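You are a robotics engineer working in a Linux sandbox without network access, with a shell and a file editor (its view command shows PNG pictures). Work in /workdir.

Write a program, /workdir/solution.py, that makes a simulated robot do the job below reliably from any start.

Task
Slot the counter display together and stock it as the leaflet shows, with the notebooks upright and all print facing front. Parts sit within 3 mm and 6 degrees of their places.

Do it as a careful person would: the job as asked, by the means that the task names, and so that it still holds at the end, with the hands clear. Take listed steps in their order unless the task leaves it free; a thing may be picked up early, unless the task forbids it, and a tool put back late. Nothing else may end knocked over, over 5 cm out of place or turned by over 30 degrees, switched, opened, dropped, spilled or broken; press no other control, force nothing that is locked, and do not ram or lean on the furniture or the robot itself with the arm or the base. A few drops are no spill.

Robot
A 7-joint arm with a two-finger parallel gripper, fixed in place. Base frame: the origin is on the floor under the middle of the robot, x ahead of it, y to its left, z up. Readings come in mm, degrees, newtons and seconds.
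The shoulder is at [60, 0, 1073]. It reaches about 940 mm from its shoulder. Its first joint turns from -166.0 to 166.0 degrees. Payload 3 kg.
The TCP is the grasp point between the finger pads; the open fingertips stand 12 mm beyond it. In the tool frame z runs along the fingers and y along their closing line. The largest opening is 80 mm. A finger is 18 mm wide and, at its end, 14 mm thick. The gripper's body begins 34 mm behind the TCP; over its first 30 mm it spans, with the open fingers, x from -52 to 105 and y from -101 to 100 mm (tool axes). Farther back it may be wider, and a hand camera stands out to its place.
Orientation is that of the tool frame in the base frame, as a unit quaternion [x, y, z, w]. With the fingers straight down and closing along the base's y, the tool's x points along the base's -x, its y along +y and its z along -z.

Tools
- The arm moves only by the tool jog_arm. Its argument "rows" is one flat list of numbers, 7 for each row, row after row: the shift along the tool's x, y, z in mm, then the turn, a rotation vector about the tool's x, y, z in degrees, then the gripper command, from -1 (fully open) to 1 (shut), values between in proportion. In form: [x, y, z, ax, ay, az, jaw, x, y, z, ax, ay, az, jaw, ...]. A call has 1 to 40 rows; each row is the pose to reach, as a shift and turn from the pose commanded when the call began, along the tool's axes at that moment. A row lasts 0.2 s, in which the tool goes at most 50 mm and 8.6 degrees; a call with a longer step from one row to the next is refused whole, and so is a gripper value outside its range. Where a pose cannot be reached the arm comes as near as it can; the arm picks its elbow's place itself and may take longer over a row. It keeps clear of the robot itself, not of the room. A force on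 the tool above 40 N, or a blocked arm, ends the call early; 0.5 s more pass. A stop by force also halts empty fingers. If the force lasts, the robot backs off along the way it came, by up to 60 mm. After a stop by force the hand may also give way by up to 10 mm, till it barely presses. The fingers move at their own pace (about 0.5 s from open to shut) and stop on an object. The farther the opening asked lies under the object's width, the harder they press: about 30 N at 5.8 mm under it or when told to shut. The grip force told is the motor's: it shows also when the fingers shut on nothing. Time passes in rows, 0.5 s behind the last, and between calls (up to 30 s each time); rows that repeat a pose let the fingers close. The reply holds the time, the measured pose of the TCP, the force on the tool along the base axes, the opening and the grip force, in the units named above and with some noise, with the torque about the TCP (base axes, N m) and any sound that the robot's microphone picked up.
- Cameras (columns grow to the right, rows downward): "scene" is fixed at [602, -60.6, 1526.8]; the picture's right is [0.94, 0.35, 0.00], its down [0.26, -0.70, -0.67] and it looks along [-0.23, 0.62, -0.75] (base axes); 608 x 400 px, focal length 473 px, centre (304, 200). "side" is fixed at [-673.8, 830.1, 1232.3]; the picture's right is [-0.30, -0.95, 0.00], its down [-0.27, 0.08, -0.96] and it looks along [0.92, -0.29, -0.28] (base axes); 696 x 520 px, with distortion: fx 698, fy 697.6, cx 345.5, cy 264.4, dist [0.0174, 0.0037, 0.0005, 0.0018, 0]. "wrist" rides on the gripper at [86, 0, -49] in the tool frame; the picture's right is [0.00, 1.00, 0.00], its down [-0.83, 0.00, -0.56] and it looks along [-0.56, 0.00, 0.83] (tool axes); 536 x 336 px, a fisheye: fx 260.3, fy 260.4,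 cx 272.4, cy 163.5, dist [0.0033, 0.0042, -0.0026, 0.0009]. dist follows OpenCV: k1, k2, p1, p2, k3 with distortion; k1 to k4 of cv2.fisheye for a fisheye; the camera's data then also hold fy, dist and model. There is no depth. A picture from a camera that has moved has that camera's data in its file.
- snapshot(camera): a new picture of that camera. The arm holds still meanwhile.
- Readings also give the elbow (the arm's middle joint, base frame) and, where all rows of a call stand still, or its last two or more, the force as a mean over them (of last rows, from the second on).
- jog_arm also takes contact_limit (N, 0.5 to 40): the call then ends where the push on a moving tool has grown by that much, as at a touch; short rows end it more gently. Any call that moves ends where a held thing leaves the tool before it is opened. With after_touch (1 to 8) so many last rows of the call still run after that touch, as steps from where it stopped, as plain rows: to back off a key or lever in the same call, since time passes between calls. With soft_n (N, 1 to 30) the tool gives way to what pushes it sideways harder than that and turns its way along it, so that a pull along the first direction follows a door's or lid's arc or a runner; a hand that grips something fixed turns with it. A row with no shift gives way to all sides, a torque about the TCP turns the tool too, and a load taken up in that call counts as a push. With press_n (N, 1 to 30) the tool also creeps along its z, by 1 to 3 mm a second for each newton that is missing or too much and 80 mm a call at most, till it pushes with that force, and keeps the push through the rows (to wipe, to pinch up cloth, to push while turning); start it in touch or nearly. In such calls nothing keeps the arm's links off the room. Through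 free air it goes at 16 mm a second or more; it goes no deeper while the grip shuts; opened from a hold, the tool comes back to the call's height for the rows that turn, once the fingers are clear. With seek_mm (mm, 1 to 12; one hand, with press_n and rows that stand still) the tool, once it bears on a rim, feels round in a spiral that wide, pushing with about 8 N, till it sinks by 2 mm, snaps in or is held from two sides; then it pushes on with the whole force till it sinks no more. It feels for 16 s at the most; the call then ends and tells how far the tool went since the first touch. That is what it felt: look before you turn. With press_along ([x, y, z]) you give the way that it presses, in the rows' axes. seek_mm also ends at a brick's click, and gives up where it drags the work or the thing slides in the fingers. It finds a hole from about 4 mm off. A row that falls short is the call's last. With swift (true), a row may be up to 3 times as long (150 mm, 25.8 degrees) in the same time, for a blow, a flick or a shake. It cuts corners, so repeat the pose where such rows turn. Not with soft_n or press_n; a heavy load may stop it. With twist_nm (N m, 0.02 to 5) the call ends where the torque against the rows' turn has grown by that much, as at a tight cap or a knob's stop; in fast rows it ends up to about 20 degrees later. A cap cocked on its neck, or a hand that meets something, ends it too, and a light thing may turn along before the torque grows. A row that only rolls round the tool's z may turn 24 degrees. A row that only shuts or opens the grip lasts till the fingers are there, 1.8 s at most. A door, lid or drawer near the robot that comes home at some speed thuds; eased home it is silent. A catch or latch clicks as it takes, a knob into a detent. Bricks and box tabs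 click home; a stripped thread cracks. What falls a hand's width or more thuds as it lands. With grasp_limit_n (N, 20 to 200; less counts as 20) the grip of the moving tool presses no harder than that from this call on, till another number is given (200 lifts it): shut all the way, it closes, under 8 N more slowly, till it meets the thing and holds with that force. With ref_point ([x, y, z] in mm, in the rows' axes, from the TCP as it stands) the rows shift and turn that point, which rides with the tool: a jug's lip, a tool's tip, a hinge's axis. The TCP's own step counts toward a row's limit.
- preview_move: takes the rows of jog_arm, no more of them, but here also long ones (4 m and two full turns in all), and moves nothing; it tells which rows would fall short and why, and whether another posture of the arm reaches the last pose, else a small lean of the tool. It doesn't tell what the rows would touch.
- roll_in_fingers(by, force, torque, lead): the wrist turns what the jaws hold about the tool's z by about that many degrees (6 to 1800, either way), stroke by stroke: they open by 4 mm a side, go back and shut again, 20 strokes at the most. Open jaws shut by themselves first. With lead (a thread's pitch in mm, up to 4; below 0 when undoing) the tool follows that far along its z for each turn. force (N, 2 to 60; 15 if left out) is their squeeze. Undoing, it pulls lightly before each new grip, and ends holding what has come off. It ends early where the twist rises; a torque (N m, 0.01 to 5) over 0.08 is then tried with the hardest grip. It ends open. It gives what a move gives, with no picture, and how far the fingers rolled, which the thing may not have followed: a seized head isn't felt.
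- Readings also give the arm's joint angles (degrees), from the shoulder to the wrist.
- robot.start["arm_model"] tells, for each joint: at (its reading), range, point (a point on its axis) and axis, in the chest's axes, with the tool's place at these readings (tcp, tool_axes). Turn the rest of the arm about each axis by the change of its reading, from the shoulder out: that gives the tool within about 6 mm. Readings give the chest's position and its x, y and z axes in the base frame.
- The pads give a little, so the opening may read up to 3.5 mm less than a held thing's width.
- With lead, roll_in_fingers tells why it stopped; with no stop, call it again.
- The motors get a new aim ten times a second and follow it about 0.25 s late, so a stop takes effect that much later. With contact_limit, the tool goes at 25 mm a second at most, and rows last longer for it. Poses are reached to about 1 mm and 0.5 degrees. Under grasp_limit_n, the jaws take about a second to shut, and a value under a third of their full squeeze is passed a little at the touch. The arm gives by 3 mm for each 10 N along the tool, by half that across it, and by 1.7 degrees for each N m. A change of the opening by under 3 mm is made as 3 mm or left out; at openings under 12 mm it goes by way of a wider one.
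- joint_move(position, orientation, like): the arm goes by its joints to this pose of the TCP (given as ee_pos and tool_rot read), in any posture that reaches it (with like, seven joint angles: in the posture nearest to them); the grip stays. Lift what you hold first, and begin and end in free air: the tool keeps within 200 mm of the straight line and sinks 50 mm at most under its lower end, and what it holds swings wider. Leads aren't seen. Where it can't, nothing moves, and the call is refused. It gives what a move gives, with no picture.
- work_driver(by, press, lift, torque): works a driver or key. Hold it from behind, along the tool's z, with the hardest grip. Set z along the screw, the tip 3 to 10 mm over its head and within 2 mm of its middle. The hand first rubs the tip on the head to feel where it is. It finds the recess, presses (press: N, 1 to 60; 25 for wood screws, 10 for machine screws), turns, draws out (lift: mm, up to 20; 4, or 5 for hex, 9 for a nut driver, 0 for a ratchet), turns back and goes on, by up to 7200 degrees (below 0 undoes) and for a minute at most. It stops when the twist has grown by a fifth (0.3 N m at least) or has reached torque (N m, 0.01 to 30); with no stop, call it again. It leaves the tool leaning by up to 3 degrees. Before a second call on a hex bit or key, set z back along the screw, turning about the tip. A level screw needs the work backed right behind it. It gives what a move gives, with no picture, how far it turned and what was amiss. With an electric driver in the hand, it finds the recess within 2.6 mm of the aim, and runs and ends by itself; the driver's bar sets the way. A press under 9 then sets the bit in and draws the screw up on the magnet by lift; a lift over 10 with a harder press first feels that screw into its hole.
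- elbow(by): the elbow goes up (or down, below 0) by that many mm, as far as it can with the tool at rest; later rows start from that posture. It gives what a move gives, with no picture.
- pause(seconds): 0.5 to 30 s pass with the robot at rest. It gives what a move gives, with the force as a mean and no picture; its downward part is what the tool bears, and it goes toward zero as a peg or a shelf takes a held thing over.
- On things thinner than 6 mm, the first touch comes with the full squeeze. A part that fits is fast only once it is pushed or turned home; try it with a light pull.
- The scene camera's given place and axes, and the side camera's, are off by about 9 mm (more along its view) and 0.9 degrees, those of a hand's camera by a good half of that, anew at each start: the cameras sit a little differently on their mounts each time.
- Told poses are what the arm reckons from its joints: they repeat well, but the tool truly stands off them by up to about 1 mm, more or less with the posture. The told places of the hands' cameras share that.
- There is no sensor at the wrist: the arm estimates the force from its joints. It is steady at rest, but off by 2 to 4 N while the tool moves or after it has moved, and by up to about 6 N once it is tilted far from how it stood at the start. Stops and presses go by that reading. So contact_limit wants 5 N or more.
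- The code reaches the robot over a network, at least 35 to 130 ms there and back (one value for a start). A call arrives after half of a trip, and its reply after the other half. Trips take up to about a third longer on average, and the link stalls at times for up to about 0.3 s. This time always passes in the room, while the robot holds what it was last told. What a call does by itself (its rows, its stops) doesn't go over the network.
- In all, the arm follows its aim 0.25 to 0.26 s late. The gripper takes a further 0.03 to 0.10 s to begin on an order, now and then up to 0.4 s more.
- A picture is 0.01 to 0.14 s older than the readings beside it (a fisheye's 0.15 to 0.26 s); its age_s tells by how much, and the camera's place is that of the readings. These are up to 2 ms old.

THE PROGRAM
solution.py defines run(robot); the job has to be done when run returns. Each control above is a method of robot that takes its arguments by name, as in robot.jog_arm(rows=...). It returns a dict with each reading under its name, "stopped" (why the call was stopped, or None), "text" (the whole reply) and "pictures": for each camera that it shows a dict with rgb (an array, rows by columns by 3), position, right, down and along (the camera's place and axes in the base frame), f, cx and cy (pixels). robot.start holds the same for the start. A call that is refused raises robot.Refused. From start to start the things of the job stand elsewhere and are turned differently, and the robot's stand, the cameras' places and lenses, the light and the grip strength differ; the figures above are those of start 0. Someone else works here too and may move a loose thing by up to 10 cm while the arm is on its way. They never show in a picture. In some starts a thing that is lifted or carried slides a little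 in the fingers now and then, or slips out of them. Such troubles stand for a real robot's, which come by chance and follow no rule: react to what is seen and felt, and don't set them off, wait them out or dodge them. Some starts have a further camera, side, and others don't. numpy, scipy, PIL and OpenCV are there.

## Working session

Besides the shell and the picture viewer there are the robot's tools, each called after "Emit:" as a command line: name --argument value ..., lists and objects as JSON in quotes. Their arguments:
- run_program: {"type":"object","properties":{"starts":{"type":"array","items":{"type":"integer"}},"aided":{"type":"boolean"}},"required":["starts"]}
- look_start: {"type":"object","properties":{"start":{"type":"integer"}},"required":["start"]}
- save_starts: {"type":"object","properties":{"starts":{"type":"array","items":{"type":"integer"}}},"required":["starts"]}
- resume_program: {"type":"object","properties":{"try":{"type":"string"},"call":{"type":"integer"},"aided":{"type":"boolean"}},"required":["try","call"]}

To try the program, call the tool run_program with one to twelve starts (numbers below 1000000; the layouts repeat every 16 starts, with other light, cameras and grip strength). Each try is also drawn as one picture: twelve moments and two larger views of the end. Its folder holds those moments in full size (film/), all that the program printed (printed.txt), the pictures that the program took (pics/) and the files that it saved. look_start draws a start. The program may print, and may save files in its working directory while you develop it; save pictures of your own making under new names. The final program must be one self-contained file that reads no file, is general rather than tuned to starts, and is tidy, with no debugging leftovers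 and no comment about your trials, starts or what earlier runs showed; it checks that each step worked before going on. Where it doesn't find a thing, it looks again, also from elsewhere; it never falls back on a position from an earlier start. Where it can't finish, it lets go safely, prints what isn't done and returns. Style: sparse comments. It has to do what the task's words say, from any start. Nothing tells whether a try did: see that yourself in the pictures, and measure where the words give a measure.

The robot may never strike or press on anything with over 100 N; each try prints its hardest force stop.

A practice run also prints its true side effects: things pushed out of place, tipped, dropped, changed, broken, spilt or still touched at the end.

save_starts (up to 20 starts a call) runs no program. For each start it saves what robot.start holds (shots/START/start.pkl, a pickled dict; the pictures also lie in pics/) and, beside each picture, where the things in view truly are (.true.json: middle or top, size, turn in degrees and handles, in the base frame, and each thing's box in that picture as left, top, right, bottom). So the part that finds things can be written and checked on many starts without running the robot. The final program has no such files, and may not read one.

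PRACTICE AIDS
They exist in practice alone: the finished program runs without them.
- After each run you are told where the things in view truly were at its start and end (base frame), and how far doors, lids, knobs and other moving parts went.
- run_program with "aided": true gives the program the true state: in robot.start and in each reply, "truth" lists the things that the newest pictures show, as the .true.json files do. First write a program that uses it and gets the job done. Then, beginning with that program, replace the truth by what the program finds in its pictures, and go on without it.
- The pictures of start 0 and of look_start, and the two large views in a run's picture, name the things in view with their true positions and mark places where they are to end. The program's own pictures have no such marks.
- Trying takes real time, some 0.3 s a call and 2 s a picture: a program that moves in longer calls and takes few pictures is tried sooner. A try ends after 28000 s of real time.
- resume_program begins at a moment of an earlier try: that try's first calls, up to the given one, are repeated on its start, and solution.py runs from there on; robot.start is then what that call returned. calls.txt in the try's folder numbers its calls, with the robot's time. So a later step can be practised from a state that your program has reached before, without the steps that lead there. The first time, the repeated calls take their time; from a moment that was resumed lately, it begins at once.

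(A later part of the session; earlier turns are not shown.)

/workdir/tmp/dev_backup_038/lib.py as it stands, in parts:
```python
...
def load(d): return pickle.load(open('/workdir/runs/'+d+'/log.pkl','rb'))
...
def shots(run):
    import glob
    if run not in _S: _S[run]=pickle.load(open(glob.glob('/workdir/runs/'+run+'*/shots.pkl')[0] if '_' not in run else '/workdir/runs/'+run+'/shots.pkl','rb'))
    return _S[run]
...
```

```bash
cd /workdir/dev; cat p6_rescue.py
```

```text
# ---------------------------------------------------------------- picking up a fallen part

STEEPEST = 68.0
ROLL = 24.0
LEDGE = 6.0  # a pad ends so far behind the TCP, and the finger steps back there


def tilt_of(hand):
    return np.degrees(np.arccos(np.clip(-hand[2, 2], -1, 1)))


def weight_centre(part):
    return outline_and_face(part)[1].mean(0)


def on_table(part, m):
    return shifted(m, z=TABLE - carry(m, part.corners)[:, 2].min())


def laid_flat(part, m):
    """The pose in which a part would lie on the table below m."""
    level = pose(carry(m, part.middle), np.degrees(np.cross(m[:3, 1] * np.sign(m[2, 1]), (0, 0, 1))))
    return on_table(part, level @ pose(-carry(m, part.middle)) @ m)


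def glide(part, start, goal, step, rubbing=0):
    """The poses of a part that slides from start to goal at one height.

    Fingertips turn a part only while it moves along, so it goes to and fro to cover rubbing mm for each degree.
    """
    a, b = carry(start, part.middle), carry(goal, part.middle)
    turn, length = heading(goal @ inverse(start)), np.linalg.norm((b - a)[:2])
    strokes = np.ceil(max(rubbing * abs(turn) - length, 0) / 48)
    turned = np.linspace(0, 1, int(max(length + 48 * strokes, 2 * abs(turn)) / step) + 2)
    ahead = 1 - np.abs(1 - np.abs(turned + 7.6 / max(length, 12) * np.arcsin(np.sin(2 * np.pi * strokes * turned))))
    return [standing(*a + (b - a) * (s, s, 0), turn * t) @ pose(-a) @ start for s, t in zip(ahead, turned)]


def overlaps(bodies, points):
    for body in bodies:
        local = carry(inverse(body.world), points)
        local = local[((local > body.corners.min(0)) & (local < body.corners.max(0))).all(1)]
        if (np.einsum("ni,spi->nsp", local, body.planes[..., :3]) + body.planes[..., 3] < 0).all(2).any():
            return True
    return False


def unjam(scene, part):
    """Corrects the pose of a part that seems to reach into something else."""
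    others, points = scene.others(part), np.vstack(outline_and_face(part, 200))
    for shift in sorted(itertools.product(np.arange(-6, 6.1, 1.5), repeat=3), key=np.linalg.norm):
        if not overlaps(others, carry(shifted(part.world, *shift), points)):
            part.local = shifted(part.local, *shift)
            return


def stances(part):
    """The poses in which a part can stand on an edge, with its weight over the origin; upright comes first."""
    found = []
    for angle in (0, 90, -90):
        m = pose(turn=(0, angle, 0)) @ pose(-weight_centre(part))
        x, _, z = carry(m, part.corners).T
        foot = x[z < z.min() + 0.1]
        if foot.min() < -5 and foot.max() > 5 and z.min() > -70:
            found.append(shifted(m, z=-z.min()))
    return found


def face_holds(part):
    """Holds on a part's faces, from all round its outline."""
    holds, (_, face) = [], outline_and_face(part, 400)
    for angle, side in itertools.product(range(0, 360, 15), (1, -1)):
        turn = pose(turn=(0, angle, 0)) @ grasp(0, 0, side)
        if tilt_of(part.world @ turn) > STEEPEST:
            continue
        flat, skin = (carry(inverse(turn), points) for points in (face, part.skin))
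        away = flat - flat[:, None]
        depth = np.where(np.abs(away[..., 0]) < 30, -away[..., 2], 0).max(1)
        covered = ((np.abs(away[..., 0]) < 10) & (np.abs(away[..., 2] - 2) < 10)).sum(1)
        spots = np.flatnonzero((depth < 26) & (covered > 0.6 * covered.max()))
        chosen = []
        for k in sorted(spots, key=lambda k: np.linalg.norm(flat[k] - flat.mean(0))):
            if all(np.linalg.norm(flat[k] - flat[j]) > 22 or flat[k, 2] < flat[j, 2] - 9 for j in chosen):
                if box_distance((skin - flat[k])[:, None], HAND_BOXES[:, 0], HAND_BOXES[:, 1]) > 4:
                    chosen.append(k)
        holds += [shifted(turn, *face[k]) for k in chosen]
    return holds


def edge_holds(part):
    """Holds across a part, on two edges, with the fingertips level with its lower face or a little beyond."""
    (lo, hi), (outline, _) = (part.slab.min(0), part.slab.max(0)), outline_and_face(part, 400)
    across, along = (0, 2) if (hi - lo)[0] < (hi - lo)[2] else (2, 0)
    if (hi - lo)[across] > 77:
        return []
    rims = [outline[np.abs(outline[:, across] - end) < 1.2, along] for end in (outline[:, across].min(), outline[:, across].max())]
    first, last = max(rim.min() for rim in rims) + 9, min(rim.max() for rim in rims) - 9
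    holds = []
    for at, side, beyond in itertools.product(np.linspace(first, last, int((last - first) / 15) + 2), (1, -1), (4, -0.6)):
        hold = pose((lo + hi) / 2)
        hold[:3, 1], hold[:3, 2] = side * np.eye(3)[across], (0, -np.sign(part.world[2, 1]), 0)
        hold[:3, 0], hold[along, 3] = np.cross(hold[:3, 1], hold[:3, 2]), at
        holds.append(hold @ pose((0, 0, (hi - lo)[1] / 2 + beyond - FINGERTIP)))
    return holds


def press_holds(part):
    """Ways to set both fingertips on a lying part round its weight's centre: the hand's pose on it and the opening."""
    up, centre, size, holds = np.sign(part.world[2, 1]), weight_centre(part), np.ptp(part.slab, axis=0), []
    face = cKDTree(outline_and_face(part, 400)[1])
    for axis, side, share, tilt, x, z in itertools.product((0, 2), (1, -1), (1, 0.6), (0, 25, -25, 45, -45), (0, 25, -25, 50, -50), (0, 12, -12)):
        opening, line = np.clip(share * size[axis] - 34, 0, 80), side * np.eye(3)[axis]
        hold = pose(centre + (x, up * size[1] / 2, z))
        hold[:3, :3] = np.c_[np.cross(line, (0, -up, 0)), line, (0, -up, 0)]
        tips = centre + (x, 0, z) + np.outer((-1, 1), line * (opening / 2 + 7))
        hold = hold @ pose(turn=(0, tilt, 0)) @ pose((9 * np.sign(tilt), 0, -FINGERTIP))
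        if face.query(tips)[0].max() < 5 and abs(x) < 0.3 * size[0] and tilt_of(part.world @ hold) < 50:
            holds.append((abs(tilt) + tilt_of(part.world @ hold) + abs(x) + 2 * abs(z) - opening / 2, hold, opening))
    return [option[1:] for option in sorted(holds, key=lambda option: option[0])]


def backed(part, hold):
    """A hold drawn back until the fingertips are clear of the part."""
    x, _, z = carry(inverse(hold), part.skin).T
    return hold @ pose((0, 0, z[np.abs(x) < 12].min() - FINGERTIP - 10))


def scoop_way(part, side, overhang):
    """For a part that juts over the table's edge: how a rolled hand gets the ledge behind one pad under its top,
    how it goes on from there, shutting, until the part lies between the pads, and the hold that results."""
    up, (_, front, _), (_, back, top) = np.sign(part.world[2, 1]), part.slab.min(0), part.slab.max(0)
    rim, reach = part.slab[part.slab[:, 2] > top - 0.1, 0], min(overhang - 9.5, 11)
    hold = grasp((rim.min() + rim.max()) / 2, top - reach - LEDGE, side, (front + back) / 2)
    heel = np.array([0, up * (up * part.corners[part.corners[:, 2] < 5, 1]).min(), 0])
    rest = (hold[0, 3], front if up > 0 else back, top - reach)
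    angles = np.linspace(0, 90 - ROLL - np.degrees(np.arcsin(part.world[2, 2])), 24)
    raised = [part.world @ pose(heel, (-up * angle, 0, 0)) @ pose(-heel) for angle in angles]
    askew = np.radians(angles[::-1])
    openings = ((LEDGE + FINGERTIP) * np.sin(askew) + back - front + np.interp(angles, (10, 27), (7.5, 0))) / np.cos(askew)
    last = raised[-1] @ hold
    across = np.sign(last[2, 1]) * last[:3, 1]
    arc = [shifted(last, *carry(m, rest) + opening / 2 * across + LEDGE * last[:3, 2] - last[:3, 3]) for m, opening in zip(raised, openings)]
    outside = shifted(arc[0], *(reach + 16) * part.world[:3, 2] - (0, 0, 3))
    return [shifted(outside, z=45), outside, shifted(arc[0], z=-3)], arc, openings, hold


class Rescuer(Handler):
    """Brings a part that has slipped out of the fingers into a pose where it can be taken as usual."""

    def __init__(self, robot):
        super().__init__(robot)
        self.tried, self.views, self.doubted = [], [], np.eye(4)

    def recheck(self, views):
        """Updates the bases that the views show well; tells whether they all stood where they were."""
        unmoved = True
        for base in self.scene.bases[:3]:
            before = base.world[:3, 3]
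            view = min(views, key=lambda v: np.linalg.norm(v.project(before) - v.centre))
            if np.linalg.norm(view.project(before) - view.centre) < 130 and not self.track(view, base, enough=0.5):
                find(self.scene, views, base)
            unmoved &= np.linalg.norm(base.world[:3, 3] - before) < 6
        return unmoved

    def find_fallen(self, part):
        expected = part.local is not None
        last = part.world if expected else self.arm.last_held
        centre = carry(last, part.middle)
        self.arm.last_held = last
        for turn, out in ((0, 0), (0, -110), (14, 0), (-14, 0), (0, 110)):
            spot = polar(bearing(centre) + turn, radius(centre) + out, TABLE)
            part.put(None, None)
            self.views = self.look_round(spot)
            self.recheck(self.views)
            if expected:
                part.local, expected = last, False
                support = fit_loose(self.scene, self.views, part)
                note("expected", support, twist(inverse(last) @ part.local))  #D
                if support > 0.72:
                    return settle(self.scene, self.views, part, support)
            if find_loose(self.scene, self.views, part, shifted(last, *(spot - centre)[:2])):
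                found = carry(part.world, part.middle)
                if np.linalg.norm((found - spot)[:2]) > 70:
                    self.views = self.look_round(found)
                    settle(self.scene, self.views, part, fit_loose(self.scene, self.views, part))
                return
        raise Lost(f"the {part.name} has fallen and is nowhere to be seen")

    def survey_edge(self):
        """Measures the table's front edge from above the table, where its side does not show."""
        edge, lo, hi = self.scene.table
        views = [self.look_from(edge @ pointing_down((x, -70, 340), -90 + turn, -25)) for x, turn in ((-250, -90), (100, 90), (350, 90))]
        self.scene.table = fit_edge(views, edge, ((9, 1, 3), (2, 0.3, 2))), lo, hi
        note("edge", twist(inverse(edge) @ self.scene.table[0]), carry(inverse(self.scene.table[0]), SHOULDER)[1], heading(self.scene.table[0]))  #D

    def come_to(self, goal):
        self.travel(goal)
        if not self.recheck([self.arm.look()]):
            raise Trouble("something has been moved")
        self.descend(goal)

    def come_close(self, part, goal):
        """Comes to goal and checks that the loose part is still there, unless that was doubted before and proved true."""
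        self.come_to(goal)
        view, believed = self.arm.look(), part.local
        support = fit_loose(self.scene, [view], part, np.full(6, 2.0), (4, 2, 1))
        part.local = believed
        note("close", support)  #D
        if support < 0.5 and np.abs(part.world - self.doubted).max() > 4:
            self.doubted = part.world
            raise Trouble(f"the {part.name} is not where it was")
        return view

    # ------------------------------------------------------------ room

    def loose_opening(self, part, hold):
        return min(width(part, hold) + 16, 80)

    def hold_clearance(self, part, hold, cloud):
        """The room for the open hand as it comes to a hold or leaves it."""
        hands, opening = [part.world @ h for h in (hold, backed(part, hold))], self.loose_opening(part, hold)
        gap = min(2 * finger_clearance(hand, opening, cloud) + 2 for hand in hands)
        return min(gap, way_clearance(hands, cloud, enough=0)) if gap > 0 else gap

    def way_free(self, part, hold):
        cloud, load = self.cloud(part), (part, inverse(hold))
        lifted = shifted(part.world @ hold, z=self.lift_for(part))
        return (way_clearance([part.world @ hold, lifted], cloud) > 1 and way_out(lifted, self.height(load), cloud, load)[1] > -1
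                and way_out(part.world @ backed(part, hold), self.height(), cloud)[1] > 1)

    def pick_clearance(self, part, hold):
        gap = super().pick_clearance(part, hold)
        return gap if part.parent else min(gap, self.hold_clearance(part, hold, self.cloud(part, 0)))

    def floor_plan(self, part):
        """A function that tells how far points are from other things, seen from above."""
        tree = cKDTree(self.cloud(part, 0)[:, :2])
        return lambda points: tree.query(points[..., :2])[0]

    def free_spots(self, part, stance):
        """Places on the table where a part could stand like this, the better ones first."""
        x, here = carry(stance, part.corners)[:, 0], part.world[:3, 3]
        spots = np.array([standing(*polar(bearing(here) + turn, r, TABLE), yaw) for turn in np.arange(-75, 75, 2.5)
                          for r in range(380, 730, 25) for yaw in range(0, 360, 20)])
        points = spots[:, None, :3, 3] + spots[:, None, :3, 0] * np.linspace(x.min(), x.max(), 7)[:, None]
        room = np.minimum(self.floor_plan(part)(points), table_margin(self.scene.table, points) - 50).min(1)
        merit = room.clip(0, 55) - 0.04 * np.linalg.norm(spots[:, :3, 3] - here, axis=1) + np.random.default_rng(0).uniform(0, 15, len(room))
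        return [spots[k] @ stance for k in np.argsort(-merit)[:400] if room[k] > 14]

    def edge_spots(self, step, up):
        """Places where a part could lie, with the face towards up * y on top, and be scooped from the table's edge."""
        part, (edge, lo, hi) = step.part, self.scene.table
        room, top, spots = self.floor_plan(part), part.slab[:, 2].max(), []
        overhang = min(top - weight_centre(part)[2] - 5, 26)
        for x in np.arange(lo[0] + 140, hi[0] - 140, 20):
            spot = on_table(part, edge @ pose((x, overhang - top, 0), (-90, 0, 0)) @ standing(0, 0, 0, 90 + 90 * up))
            gap = room(carry(spot, part.skin)).min()
            if gap > 5:
                spots.append((min(gap, 30) - abs(radius(carry(edge, (x, 0, 0))) - 540) / 8, spot))
        return [spot for _, spot in sorted(spots, key=lambda option: -option[0]) if self.supposing(part, spot, self.scoop_plan, step)]

    def supposing(self, part, where, test, *arguments):
        """What test gives with the part lying loose at where."""
        before = part.parent, part.local, self.arm.held
        part.parent, part.local, self.arm.held = None, where, None
        result = test(*arguments)
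        part.parent, part.local, self.arm.held = before
        return result

    # ------------------------------------------------------------ taking it up and setting it down

    def take(self, part, hold):
        if part.parent:
            return super().take(part, hold)
        arm = self.arm
        arm.grip(self.loose_opening(part, hold))
        views = self.views + [self.come_close(part, part.world @ backed(part, hold))]
        settle(self.scene, views, part, fit_loose(self.scene, views, part, (2, 2, 2, 2, 2, 2), (3, 2, 1)))
        arm.move(part.world @ backed(part, hold), step=10)
        if not arm.feel(part.world @ hold, force=7, step=2) and np.linalg.norm((arm.pose - part.world @ hold)[:3, 3]) > 2:
            arm.move(part.world @ backed(part, hold), step=10)
            raise Trouble(f"the fingers met something at the {part.name}")
        self.close_on(part, hold)

    def homeward(self, part, turn=np.eye(4)):
        holder, rest = self.homes[part]
        if part is self.scene.header:
            return Step(part, holder, rest @ turn, 32, (0, 10), [])
        return Step(part, holder, rest @ turn, 16, (0, -4.4 - part.corners[:, 1].max()), [], "slot")

    def destinations(self, step):
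        """Kinds of places for a part, the more useful first: for each, which holds suit it and the places."""
        part = step.part

        def upright_in(stance):
            return lambda hold: abs(hold[1, 1]) > 0.9 and tilt_of(stance @ hold) < STEEPEST

        yield upright_in(np.eye(4)), lambda: [self.homeward(part, turn) for turn in (np.eye(4), HALF_TURN)] + [step] * (part is self.scene.header)
        for stance in stances(part)[:1]:
            yield upright_in(stance), lambda: (m for m in self.free_spots(part, stance) if self.supposing(part, m, self.choose, step)[0] > 3)
        for up in (1, -1):
            yield lambda hold: -up * hold[1, 2] > 0.9, lambda: self.edge_spots(step, up)
        for stance in stances(part)[1:]:
            yield upright_in(stance), lambda: self.free_spots(part, stance)

    def fits(self, part, hold, place):
        """Whether the hand can bring the part to a place, which is a step or a pose on the table."""
        if isinstance(place, Step):
            return self.place_clearance(place, hold) > 1.5
        place = shifted(place, z=self.overreach(place @ hold))
        return self.supposing(part, place, lambda: self.hold_clearance(part, hold, self.cloud(part, 0)) > 3 and self.way_free(part, hold))

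    @staticmethod
    def overreach(hand):
        """How far the fingertips of a hand that points down would reach into the table."""
        return max(TABLE + 0.6 + FINGERTIP - hand[2, 3], 0)

    def place_for(self, step, holds):
        """The first of the holds that suits the most useful kind of place, and such a place."""
        part = step.part
        for suits, places in self.destinations(step):
            usable = list(itertools.islice((h for h in holds if suits(h) and (part.parent or self.way_free(part, h))), 10))
            for place, hold in itertools.product(itertools.islice(places(), 12) if usable else (), usable):
                if self.fits(part, hold, place):
                    return hold, place

    def regrasp_plan(self, step):
        part, cloud, options = step.part, self.cloud(step.part, 0), []
        for hold in face_holds(part) + edge_holds(part):
            gap = self.hold_clearance(part, hold, cloud) if tilt_of(part.world @ hold) < STEEPEST else 0
            lever = np.linalg.norm((hold[:3, 3] - weight_centre(part))[::2])
            tilts = tilt_of(part.world @ hold) ** 2 + min(tilt_of(hold), 90) ** 2
            options += [(tilts / 2500 + lever / 100 - min(gap, 6) / 8 - hold[1, 2] * (hold[1, 3] - part.middle[1]) / 8, hold)] * int(gap > 1.5)
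        plan = self.place_for(step, [hold for _, hold in sorted(options, key=lambda option: option[0])])
        return plan and plan[:1]

    def regrasp(self, part, hold):
        self.take(part, hold)
        self.arm.move(shifted(self.arm.pose, z=self.lift_for(part)), step=8)

    def put_down(self, step):
        """Sets the held part down where it can be taken again."""
        arm, part = self.arm, step.part
        hold, place = self.place_for(step, [inverse(part.local)]) or (None, self.homeward(part))
        if isinstance(place, Step):
            return self.place(place)
        self.come_to(shifted(place @ hold, z=SLACK + 10))
        if width(part, hold) > 20:
            arm.feel(shifted(place @ hold, z=self.overreach(place @ hold) + 0.5), step=3)
        else:
            arm.sound(shifted(place @ hold, z=-5))
        note("down", twist(inverse(place) @ arm.pose @ part.local), arm.reading["wrist_force"])  #D
        arm.held = None
        arm.grip(self.loose_opening(part, hold))
        part.put(None, place)
        arm.move(arm.pose @ inverse(hold) @ backed(part, hold), step=8)

    # ------------------------------------------------------------ a part that lies flat

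    def scoop_plan(self, step):
        part = step.part
        lying, cloud = inverse(self.scene.table[0]) @ part.world, self.cloud(part, 0) + (0, 0, 35)
        overhang = carry(lying, grasp(0, part.slab[:, 2].max(), 1)[:3, 3])[1]
        if lying[1, 2] < 0.985 or lying[2, 3] > 10 or not 14 < overhang < 45:
            return None
        for side in (1, -1):
            plan = way, arc, openings, _ = scoop_way(part, side, overhang)
            hands = [shifted(hand, z=35) for hand in way + arc]  # beyond the edge the hand may go below the table's top
            if (min(finger_clearance(hand, opening, cloud) for hand, opening in zip(hands, [openings[0]] * 3 + [*openings])) > 2
                    and way_clearance(hands, cloud, enough=3) > 3 and way_out(way[0], self.height(), self.cloud(part))[1] > 3):
                return plan

    def scoop(self, part, way, arc, openings, hold):
        arm = self.arm
        arm.grip(openings[0])
        self.come_close(part, way[0])
        note("scoop", arm.reading["joint angles"], arm.reading["elbow"], links(arm.pose)[2], radius(way[0][:3, 3]))  #D
        arm.move(*way[1:], step=6)
        arm.sweep(arc, openings - np.linspace(0, 4, len(arc)))
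        part.put(None, arc[-1] @ inverse(hold))
        self.close_on(part, hold)
        arm.move(shifted(arm.pose, z=self.lift_for(part)), step=8)

    def glides_freely(self, part, goal):
        others, face = self.scene.others(part), outline_and_face(part, 400)[1]
        way = glide(part, part.world, goal, 8)[1:] + [goal]
        return not any(overlaps(others, carry(shifted(m, z=1.5), face)) for m in way[::-1])

    def slide_goals(self, step):
        """Where a lying part could be slid to: the table's edge, or else a place from which it can get further."""
        part, now = step.part, step.part.world
        up, centre, flat = np.sign(now[2, 1]), weight_centre(part), laid_flat(part, now)
        spots = self.edge_spots(step, up)

        def edge_goals():
            return (spot for spot in spots if self.glides_freely(part, spot))

        if abs((now - flat)[2, 3]) < 3 and abs(now[2, 1]) > 0.99:
            yield from edge_goals()
        base = min(self.scene.bases[:3], key=lambda base: np.linalg.norm(base.world[:3, 3] - carry(now, centre)))
        for distance, turn in itertools.product((30, 60, 90, 130, 180, 240), range(0, 360, 30)):
            shift = distance * (base.world @ standing(0, 0, 0, turn))[:3, 0]
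            goal = shifted(flat, *shift)
            if not self.glides_freely(part, goal):
                goal = shifted(now, *shift)
                x, y, _ = np.abs(carry(inverse(base.world) @ goal, centre))
                if base is self.scene.plinth or turn % 180 or max(x, y) > 98 or not self.glides_freely(part, goal):
                    continue
            if table_margin(self.scene.table, carry(goal, centre)) > 35 and self.supposing(
                    part, goal, lambda: self.regrasp_plan(step) or goal[2, 3] < TABLE + 9 and any(True for _ in edge_goals())):
                yield goal

    def slide_plan(self, step):
        part, cloud = step.part, self.cloud(step.part, 0)
        holds = [(hold, opening) for hold, opening in press_holds(part) if clearance(part.world @ hold, cloud) > 2]
        for goal in itertools.islice(self.slide_goals(step) if holds else (), 12):
            way = glide(part, part.world, goal, 30) + [goal]
            for hold, opening in holds:
                hands = [m @ hold for m in way]
                if (table_margin(self.scene.table, carry(goal @ hold, (0, 0, FINGERTIP))) > 4 and way_clearance(hands, cloud, enough=2) > 2
                        and min(finger_clearance(shifted(hand, z=3), opening, cloud) for hand in hands) > 1
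                        and all(way_out(shifted(hand, z=20), self.height(), cloud)[1] > 1 for hand in (hands[0], hands[-1]))):
                    return hold, opening, goal

    def slide(self, part, hold, opening, goal):
        """Drags a lying part along under the fingertips."""
        arm, start = self.arm, part.world
        arm.grip(opening)
        self.come_close(part, shifted(start @ hold, z=20))
        arm.feel(shifted(start @ hold, z=1), step=3)
        rubbing = np.radians(0.35 * np.sum(np.ptp(part.slab, axis=0) ** 2) / (opening / 2 + 7))
        way = [m @ hold for m in glide(part, start, goal, 2 if abs((goal - start)[2, 3]) > 5 else 4, min(rubbing, 7))]
        for stretch in [way[:1] * 6] + [way[k:k + 25] for k in range(0, len(way), 25)]:
            here = arm.pose
            if not arm.follow([shifted(hand, z=(here - hand)[2, 3]) for hand in stretch], press_n=8, press_along=(-here[2, :3]).tolist()):
                break
            note("slid", arm.reading["ee_pos"], arm.reading["wrist_force"])  #D
        part.put(None, arm.pose @ inverse(hold))
        arm.move(shifted(arm.pose, z=20), step=6)

    # ------------------------------------------------------------ the rescue

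    def is_ready(self, step):
        """Whether a fallen part can be taken as usual; one that stands in a groove counts as its holder's again."""
        part = step.part
        if tilt_of(part.world @ DOWN) > 40:
            return False
        for holder, y, turn in itertools.product(self.scene.bases[1:3], GROOVES, (np.eye(4), HALF_TURN)):
            local = inverse(holder.world) @ part.world
            seat = standing(local[0, 3], y, 8) @ turn
            off = twist(inverse(seat) @ local)
            if abs(local[0, 3]) < 100 and np.abs(off[:3]).max() < 3 and np.abs(off[3:]).max() < 6:
                part.put(holder, seat)
                part.local = local
                return True
        return self.choose(step)[0] > 1.5

    def direct_tactic(self, step):
        """What to do next with a fallen part, and the plan for that. What has been tried often comes last."""
        planners = {self.scoop: self.scoop_plan, self.regrasp: self.regrasp_plan, self.slide: self.slide_plan}
        for action in sorted(planners, key=lambda action: self.tried.count((step, action)) // 3):
            plan = planners[action](step)
            if plan:
                return action, (step.part, *plan)

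    def tactic(self, step):
        """Like direct_tactic, but it may first take sliding the plinth or a holder out of the way."""
        unjam(self.scene, step.part)
        tactic = self.direct_tactic(step)
        if tactic:
            return tactic
        moves = [(base, distance, turn) for distance in (70, 130) for base in self.scene.bases[:3] for turn in range(0, 360, 45)]
        move = self.helpful_move(moves, lambda: self.direct_tactic(step))
        if move:
            return self.drag, move
        raise Lost(f"the {step.part.name} has fallen where the fingers cannot take it")

    def rescue(self, step):
        """Brings a part that is held badly, or has fallen, to where it can be taken as usual."""
        part = step.part
        while sum(other is step for other, _ in self.tried) < 12:
            if self.arm.held:
                self.put_down(step)
                if part.parent is step.base:
                    return
            self.find_fallen(part)
            if self.is_home(step) or self.is_ready(step):
                note("plan", "ready", part.parent and part.parent.name, part.world[2, :3])  #D
                return
            if not self.tried:
                self.survey_edge()
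            action, plan = self.tactic(step)
            note("plan", action.__name__, part.world[2, :3], carry(part.world, part.middle), twist(plan[1]) if action != self.scoop else "")  #D
            self.tried.append((step, action))
            action(*plan)
        raise Lost(f"the {part.name} does not stand up")
```

```bash
cd /workdir/dev; cat p7_run.py; ls ../runs | grep 038; R=$(ls -d ../runs/038*128*); ls $R; tail -60 $R/notes.txt
```

```text
# ---------------------------------------------------------------- the job

class Job(Rescuer):
    def retry(self, action, *arguments):
        for tries_left in range(9, -1, -1):
            try:
                return action(*arguments)
            except Trouble as trouble:
                note("trouble", str(trouble))  #D
                if not tries_left:
                    raise

    def install(self, step):
        scene, part = self.scene, step.part
        note("=====", part.name, self.arm.reading["t"])  #D
        if self.arm.held or part.parent is None:
            self.rescue(step)
        if part is scene.boards[2] and part.parent is scene.board_holder and part.local[1, 3] > 0 and abs(part.local[0, 3]) < 70:
            self.draw_out(step)
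        if part.parent is not step.base:
            self.transfer(step)
        self.confirm(step)
        self.done.append(part)

    def put_holders_back(self):
        for holder, where in self.dragged.items():
            if holder is not self.scene.plinth and np.linalg.norm((holder.local - where)[:3, 3]) > 30:
                self.retry(self.drag, holder, where)

    def let_go(self):
        """Sets down what is still held, wherever that can be done, and takes the hand away."""
        arm = self.arm
        with contextlib.suppress(Trouble):
            if arm.held:
                self.put_down(next(step for step in self.steps if step.part is arm.held))
        with contextlib.suppress(Trouble):
            if arm.held:
                arm.sound(shifted(arm.pose, z=TABLE + FINGERTIP - arm.pose[2, 3]))
                arm.held.put(None, None)
                arm.held = None
                arm.grip(min(arm.opening + 16, 80))
        with contextlib.suppress(Trouble):
            self.rise()

    def run(self):
        try:
            self.survey()
            for step in self.steps:
                self.retry(self.install, step)
            self.put_holders_back()
        except (Trouble, Lost) as trouble:
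            print("Stopped:", trouble)
        self.let_go()
        missing = [step.part.name for step in self.steps if step.part not in self.done]
        if missing:
            print("Not done:", ", ".join(missing))


def run(robot):
    Job(robot).run()
038_start124
038_start125
038_start126
038_start127
038_start128
038_start129
038_start130
038_start131
038_start132
038_start133
038_start134
038_start135
calls.txt
film
film.png
notes.txt
pics
printed.txt
shots.pkl
solution.py
choose side board -99 3
choose side board 1.46 3
choose side board 1.46 3
choose side board 1.46 3
choose side board 1.46 3
choose side board 1.46 3
choose side board 1.46 3
choose side board 1.46 3
choose side board 1.46 3
choose side board 1.46 3
choose side board 1.46 3
choose side board 1.46 3
choose side board 1.46 3
choose side board 1.46 3
choose side board 1.46 3
choose side board 1.46 3
choose side board 1.46 3
choose side board 1.46 3
choose side board 1.46 3
choose side board 1.46 3
choose side board 1.46 3
choose side board 1.46 3
choose side board 1.46 3
choose side board 1.46 3
choose side board 1.46 3
choose side board 1.46 3
choose side board 1.46 3
choose side board 1.46 3
choose side board 1.46 3
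choose side board 1.46 3
choose side board 1.46 3
choose side board 1.46 3
choose side board 1.46 3
choose side board 1.46 3
choose side board 1.46 3
choose side board 1.46 3
choose side board 1.46 3
choose side board 1.46 3
choose side board 1.46 3
travel 335.00 2 2
look 62 call 254 t 599.60 [544.19 240.81 1075.44]
track book holder [0.61 -0.19 0.09] 0.90 1363 [0.81 0.44 0.94 0.96 0.98 0.97 0.94]
way 2 37.13
look 63 call 256 t 603.00 [544.19 239.64 884.71]
track book holder [-0.52 0.06 -0.10] 0.87 1637 [0.75 0.16 0.92 0.89 0.96 0.81 0.95]
part [0.04 0.05 0.00 -2.59 0.01 0.01]
stop stopped in row 5: the force on the tool changed by as much as was asked; the commanded pose now lies on the row's line, as far along as the tool got [541.60 238.60 878.30] [1.10 0.60 0.00]
trouble the fingers met something at the side board
===== side board 606.00
choose side board 3.90 3
travel 335.00 2 2
look 64 call 262 t 611.40 [542.26 238.79 1074.66]
track book holder [1.08 -0.04 0.03] 0.90 1377 [0.84 0.43 0.94 0.94 0.96 0.97 0.95]
way 2 39.29
look 65 call 264 t 614.80 [541.67 238.43 884.81]
track book holder [-1.16 0.09 -0.03] 0.86 1703 [0.75 0.35 0.91 0.90 0.97 0.85 0.90]
part [-0.02 0.11 -0.01 -3.32 -0.00 0.03]
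stop stopped in row 5: the force on the tool changed by as much as was asked; the commanded pose now lies on the row's line, as far along as the tool got [543.40 239.00 877.80] [-0.80 0.20 0.00]
trouble the fingers met something at the side board
end 267 calls 66 pictures 620.50 s; real 909.53 cpu 255.03
```

```bash
cd /workdir/dev; R=../runs/038_start128; grep -v "^choose" $R/notes.txt | tail -90 | cut -c1-220 | head -70; cat $R/printed.txt | tail -30 | cut -c1-250
```

```text
travel 335.00 2 2
look 48 call 198 t 458.00 [543.70 239.82 1075.36]
track book holder [1.01 -0.17 0.00] 0.90 1367 [0.83 0.44 0.89 0.95 0.97 0.96 0.94]
way 2 37.33
look 49 call 200 t 461.30 [545.38 238.87 884.01]
track book holder [-1.38 0.50 -0.02] 0.87 1643 [0.76 0.29 0.92 0.90 0.98 0.84 0.93]
part [0.18 0.01 -0.03 -1.87 0.05 -0.01]
stop stopped in row 5: the force on the tool changed by as much as was asked; the commanded pose now lies on the row's line, as far along as the tool got [540.30 237.60 878.40] [1.20 -1.00 0.60]
trouble the fingers met something at the side board
===== side board 464.30
travel 335.00 2 2
look 50 call 206 t 469.80 [539.94 237.63 1074.69]
track book holder [1.11 -0.67 0.01] 0.91 1388 [0.85 0.45 0.94 0.95 0.97 0.94 0.95]
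way 2 40.76
look 51 call 208 t 473.10 [540.08 236.61 884.60]
track book holder [-0.64 0.61 -0.02] 0.86 1625 [0.74 0.32 0.91 0.91 0.97 0.83 0.87]
part [0.14 0.08 -0.03 -2.21 0.04 0.03]
stop stopped in row 5: the force on the tool changed by as much as was asked; the commanded pose now lies on the row's line, as far along as the tool got [540.70 238.10 878.10] [0.00 -1.30 -0.90]
trouble the fingers met something at the side board
===== side board 476.20
travel 335.00 2 2
look 52 call 214 t 481.60 [541.17 238.28 1075.42]
track book holder [0.62 -0.28 0.00] 0.90 1380 [0.82 0.54 0.92 0.93 0.96 0.95 0.93]
way 2 40.02
look 53 call 216 t 485.00 [541.88 237.16 884.48]
track book holder [-0.69 -0.16 -0.03] 0.87 1670 [0.77 0.34 0.91 0.90 0.99 0.84 0.89]
part [0.09 0.13 -0.02 -3.22 0.03 0.02]
stop stopped in row 5: the force on the tool changed by as much as was asked; the commanded pose now lies on the row's line, as far along as the tool got [543.10 238.10 878.10] [0.50 -1.80 0.70]
trouble the fingers met something at the side board
===== side board 488.10
travel 335.00 2 2
look 54 call 222 t 493.50 [542.89 239.07 1074.35]
track book holder [0.83 0.21 0.01] 0.90 1379 [0.82 0.44 0.89 0.94 0.97 0.97 0.94]
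way 2 37.91
look 55 call 224 t 496.90 [542.81 239.07 885.16]
track book holder [-1.17 -0.06 0.03] 0.86 1694 [0.74 0.43 0.91 0.90 0.96 0.83 0.95]
part [-0.00 0.01 0.00 -3.91 0.00 0.03]
stop stopped in row 5: the force on the tool changed by as much as was asked; the commanded pose now lies on the row's line, as far along as the tool got [544.10 239.20 877.70] [0.30 -1.30 0.90]
trouble the fingers met something at the side board
===== side board 499.90
travel 335.00 2 2
look 56 call 230 t 534.70 [544.82 240.03 1074.75]
track book holder [1.17 0.08 0.03] 0.90 1365 [0.84 0.46 0.91 0.96 0.97 0.96 0.93]
way 2 36.59
look 57 call 232 t 538.10 [545.23 240.43 885.03]
track book holder [-1.10 -0.07 -0.06] 0.86 1659 [0.74 0.25 0.92 0.92 0.96 0.89 0.93]
part [0.03 0.04 -0.01 -2.14 0.01 -0.00]
stop stopped in row 5: the force on the tool changed by as much as was asked; the commanded pose now lies on the row's line, as far along as the tool got [540.60 238.50 878.30] [-0.40 -1.40 1.40]
trouble the fingers met something at the side board
===== side board 541.10
travel 335.00 2 2
look 58 call 238 t 546.50 [540.39 238.79 1074.95]
track book holder [1.23 0.12 0.02] 0.90 1380 [0.81 0.50 0.94 0.93 0.97 0.97 0.95]
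way 2 40.22
look 59 call 240 t 549.90 [540.50 238.96 885.47]
track book holder [-1.41 -0.05 -0.04] 0.85 1685 [0.75 0.41 0.91 0.91 0.93 0.86 0.87]
part [0.05 0.13 -0.02 -2.88 0.01 0.02]
stop stopped in row 5: the force on the tool changed by as much as was asked; the commanded pose now lies on the row's line, as far along as the tool got [542.50 238.70 878.10] [0.10 -0.60 1.10]
trouble the fingers met something at the side board
===== side board 552.90
travel 335.00 2 2
look 60 call 246 t 558.30 [542.17 239.89 1075.26]
track book holder [1.25 -0.10 0.01] 0.89 1372 [0.82 0.44 0.88 0.96 0.98 0.93 0.94]
way 2 38.65
look 61 call 248 t 561.70 [542.70 238.66 884.91]
track book holder [-1.11 0.25 -0.02] 0.87 1692 [0.76 0.39 0.91 0.90 0.97 0.83 0.92]
part [0.02 0.03 -0.01 -3.64 0.01 0.03]
stop stopped in row 5: the force on the tool changed by as much as was asked; the commanded pose now lies on the row's line, as far along as the tool got [544.30 239.00 878.20] [0.10 -1.10 -1.00]
trouble the fingers met something at the side board
===== side board 564.80
Stopped: the fingers met something at the side board
Not done: side board, low cross board, medium cross board, tall cross board, divider, green notebook, red notebook, blue notebook, black notebook, header
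side board end 267 calls 66 pictures 620.50 s; real 909.53 cpu 255.03
```

View /workdir/runs/038_start128/film.png

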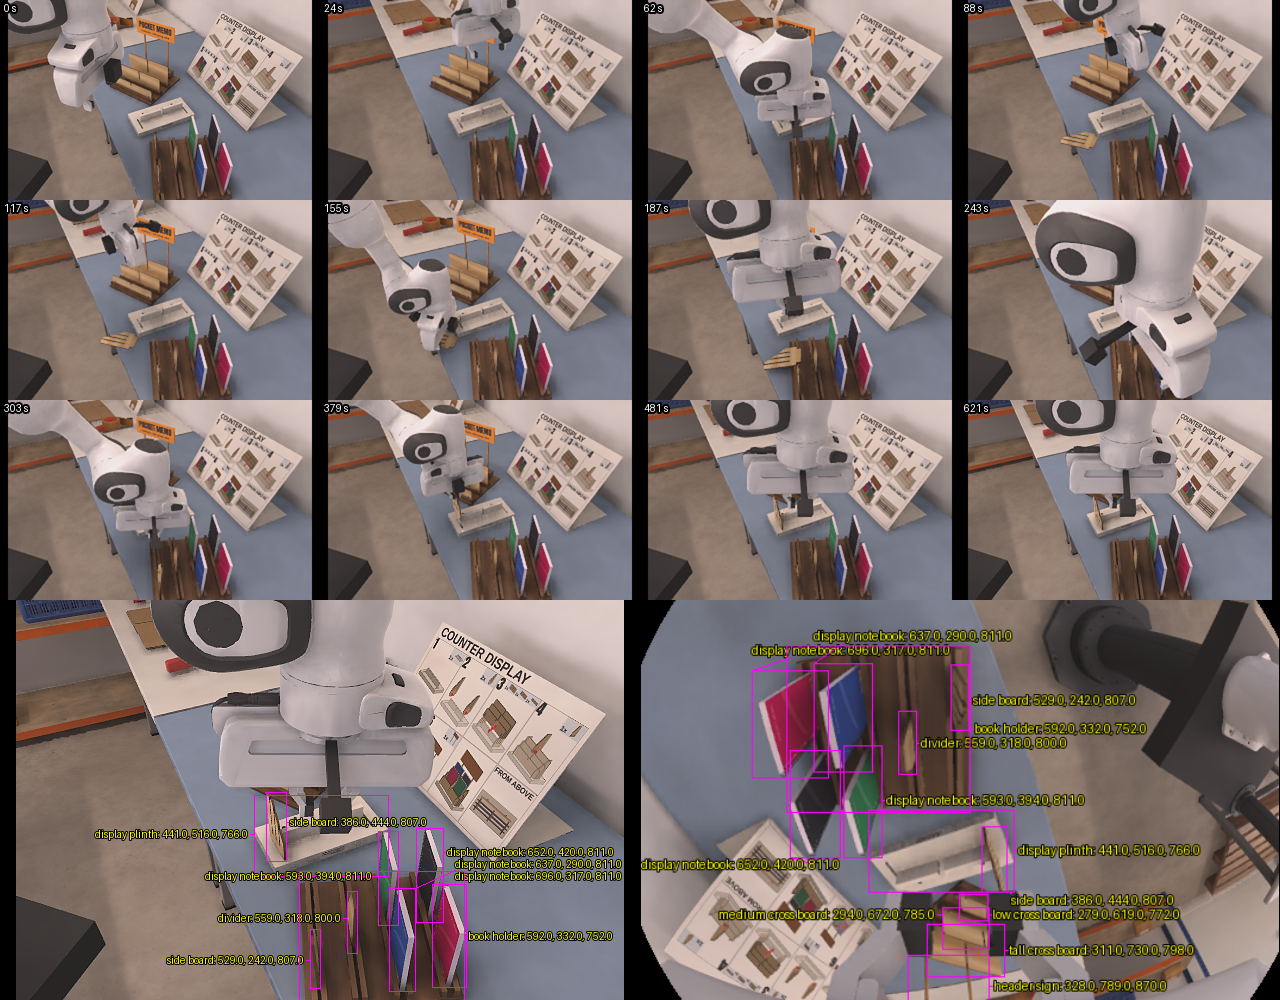

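```bash
cd /workdir/dev; cat show.py; python show.py 038_start128 64,65 2>&1 | tail -5; grep -n "side board" ../runs/038_start128/calls.txt | head; python - <<'E'
import pickle
s=pickle.load(open('/workdir/runs/038_start128/shots.pkl','rb'))
print(type(s), len(s))
x=s[-1]
print(x.keys() if hasattr(x,'keys') else type(x))
E
```

```text
# show.py RUN i[,i..] [raw] : pictures with the model's edges
from lib import *
import lib; lib.DEBUG=False
run=sys.argv[1]; ims=[]; ii=[int(i) for i in sys.argv[2].split(',')]; k=3 if len(ii)==1 else 2 if len(ii)<5 else 1
for i in ii:
    sc,v=replay(run,i)
    if 'fit' in sys.argv:
        b=min([b for b in sc.bases[:3] if b.local is not None],key=lambda b:np.linalg.norm(b.world[:2,3]-v.hand[:2,3])); refine(sc,[v],{b:FLAT})
    e=None if 'raw' in sys.argv else Edges(sc,v,[b for b in sc.known() if b is not sc.hand],3)
    im=draw(v,e,k); cv2.putText(im,str(i),(5,20),0,.7,(0,255,255),2); ims.append(im)
montage(ims,1 if len(ii)==1 else 2 if len(ii)<5 else 3)
<class 'list'> 66
dict_keys(['last_held', 'mount', 'table', 'done', 'dragged', 'jaw', 'pic', 'hand', 'opening', 'lens', 'truth', 'call', 'state', 'reading'])
```

View /workdir/tmp/a.png

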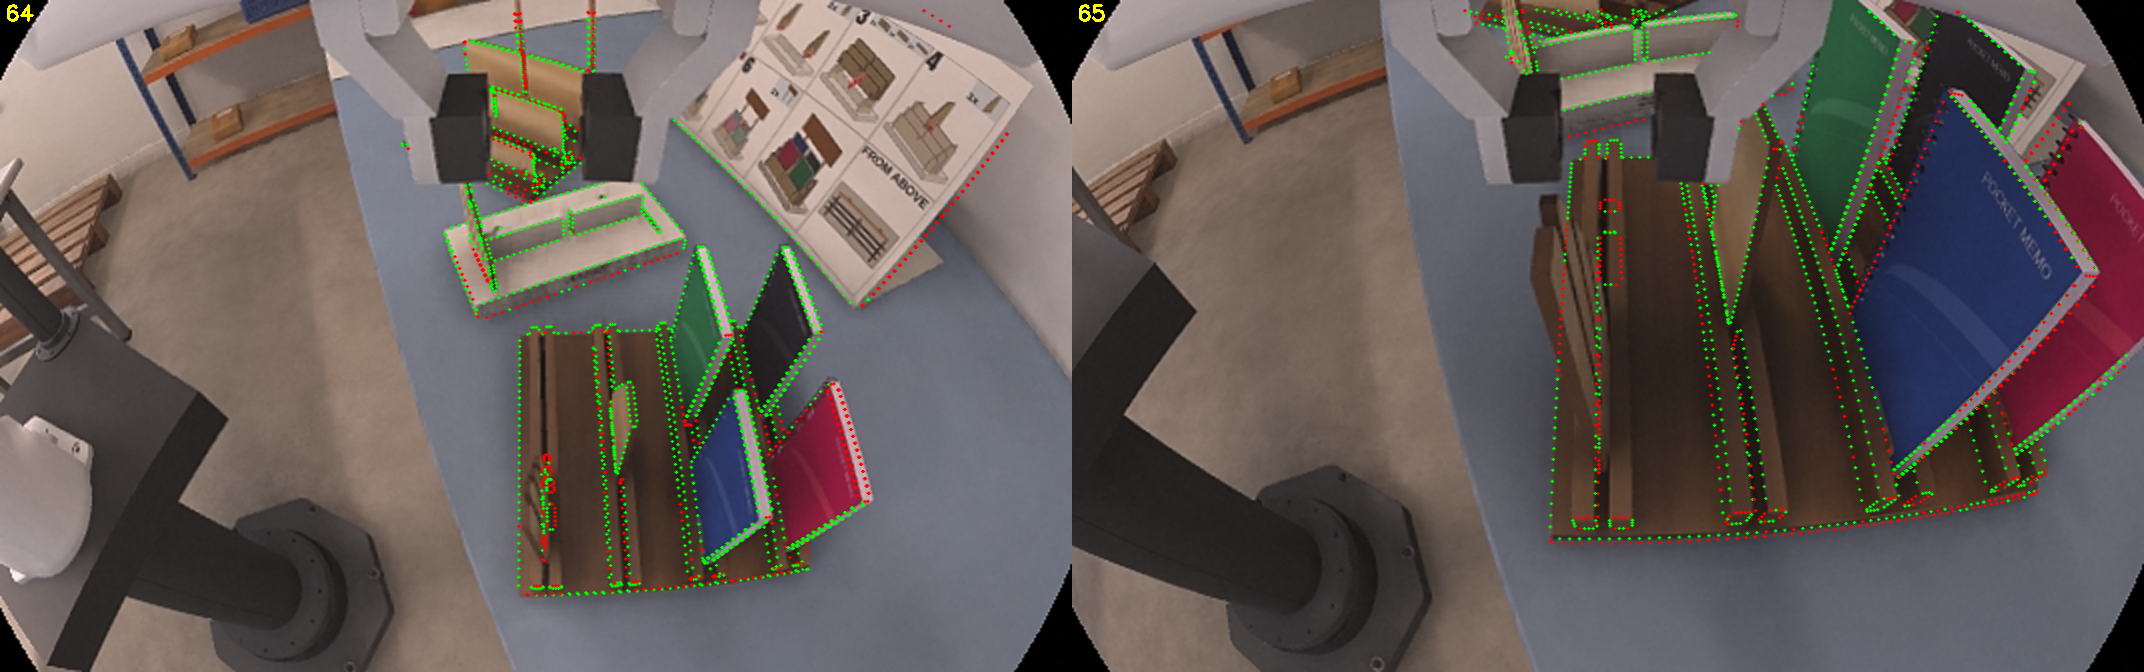

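```bash
cd /workdir/dev; cat lib.py; python - <<'E'
import pickle
s=pickle.load(open('/workdir/runs/038_start128/shots.pkl','rb'))
for i in (0,1,2,8,20,30,40,46,64):
    t=s[i]['truth']
    print(i,[ (x.get('name'),x.get('middle'),x.get('turn')) for x in t if 'side' in x.get('name','')])
print(s[64]['truth'][0])
E
```

```text
import pickle,os,sys,time
D=os.path.dirname(os.path.abspath(__file__))
for f in sorted(os.listdir(D)):
    if f[0]=='p' and f[1].isdigit() and f.endswith('.py'): exec(compile(open(D+'/'+f).read(),f,'exec'))
np.set_printoptions(precision=2,suppress=True,linewidth=200)
def load(d): return pickle.load(open('/workdir/runs/'+d+'/log.pkl','rb'))
def things(l):
    T=l['truth']; return T['things'] if isinstance(T,dict) else T
def hand_of(l):
    m=np.eye(4); m[:3,:3]=Rotation.from_quat(l['q']).as_matrix(); m[:3,3]=l['p']; return m
def set_truth(sc,T):
    for t in T:
        c=t['centre']; P=standing(c[0],c[1],TABLE,t['yaw'])
        if t['name']=='display plinth': sc.plinth.local=P
        if t['name']=='divider': sc.book_holder.local=P@standing(0,35,0)
        if t['name']=='medium cross board': sc.board_holder.local=P@standing(0,35,0)
def draw(view,e,sc=3,crop=None,found=True):
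    im=cv2.resize(view.image.astype(np.uint8)[...,::-1],None,fx=sc,fy=sc,interpolation=cv2.INTER_CUBIC)
    if e is not None:
        f,s=e.match(1.0); sh=e.shifts()
        for uv,n,a,b,c in zip(e.uv,e.normal,f,s,sh):
            p=(uv+n*c+.5)*sc-.5
            col=(0,255,0) if b>.25 and abs(a-c)<.9 else (0,0,255)
            cv2.circle(im,(int(p[0]*16),int(p[1]*16)),16,col,-1,cv2.LINE_AA,4)
    im=im[::-1,::-1]
    if crop: im=im[crop[1]*sc:crop[3]*sc,crop[0]*sc:crop[2]*sc]
    return np.ascontiguousarray(im)
def montage(ims,cols,name='/workdir/tmp/a.png'):
    h=max(i.shape[0] for i in ims); w=max(i.shape[1] for i in ims)
    ims=[np.pad(i,((0,h-i.shape[0]),(0,w-i.shape[1]),(0,0))) for i in ims]
    while len(ims)%cols: ims.append(ims[0]*0)
    cv2.imwrite(name,np.vstack([np.hstack(ims[i:i+cols]) for i in range(0,len(ims),cols)]))
def unproject(v,uv):
    q=(uv-v.centre)/v.focal; r=np.linalg.norm(q,axis=1)+1e-9; a=r.copy()
    for _ in range(4): a=r/np.polyval(list(v.dist[::-1])+[1],a**2)
    return np.c_[q/r[:,None]*np.sin(a)[:,None],np.cos(a)]@v.camera[:3,:3].T
RUNS=[d for d in sorted(os.listdir('/workdir/runs')) if d[:3] in('006','007') and os.path.exists('/workdir/runs/'+d+'/log.pkl')]
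DEBUG=True
def fmt(a):
    if isinstance(a,str) or a is None: return str(a)
    if isinstance(a,(float,np.floating)): return '%.2f'%a
    if isinstance(a,(list,tuple,np.ndarray)): return '['+' '.join(fmt(x) for x in a)+']'
    return str(a)
def note(*a):
    if DEBUG: print(*map(fmt,a))
_S={}
def shots(run):
    import glob
    if run not in _S: _S[run]=pickle.load(open(glob.glob('/workdir/runs/'+run+'*/shots.pkl')[0] if '_' not in run else '/workdir/runs/'+run+'/shots.pkl','rb'))
    return _S[run]
def replay(run,i,sc=None,lens=None):
    s=shots(run)[i]; sc=sc or Scene(); L=lens or Lens(); L.local=s['lens'].copy()
    pic=dict(s['pic']); pic['rgb']=cv2.imdecode(pic['rgb'],1)
    B=sc.bases+sc.parts+[sc.hand]
    for b,(p,l,*r) in zip(B,s['state']): b.parent=None if p is None else B[p]; b.local=l; b.rest=r[0] if r else b.rest
    v=View(pic,L,s['hand'],s['opening']); v.truth=s['truth']; sc.set_hand(v.hand,v.opening)
    return sc,v
def true_off(sc,v,b):
    T=v.truth['things'] if isinstance(v.truth,dict) else v.truth
    name={"plinth":"display plinth","header":"header sign"}.get(b.name,"display notebook" if "notebook" in b.name else b.name)
    mine=[t for t in T if t['name']==name]
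    if not mine: return np.full(3,np.nan)
    mid=(b.corners.min(0)+b.corners.max(0))/2
    if 'notebook' in b.name: mid[0]=0
    c=carry(b.world,mid); t=min(mine,key=lambda t:np.linalg.norm(t['centre']-c))
    return t['centre']-c
class J0(Job):
    def __init__(s,sc): s.scene=sc
0 [('side board', None, None), ('side board', None, None)]
1 [('side board', None, None), ('side board', None, None)]
2 [('side board', None, None), ('side board', None, None)]
8 [('side board', None, None), ('side board', None, None)]
20 [('side board', None, None), ('side board', None, None)]
30 [('side board', None, None), ('side board', None, None)]
40 [('side board', None, None), ('side board', None, None)]
46 [('side board', None, None), ('side board', None, None)]
64 [('side board', None, None), ('side board', None, None)]
{'name': 'display plinth', 'centre': [441.0, 516.0, 766.0], 'size': [224.0, 110.0, 52.0], 'yaw': 44.0, 'tilt': 0, 'foot_top_z': [740.0, 792.0]}
```

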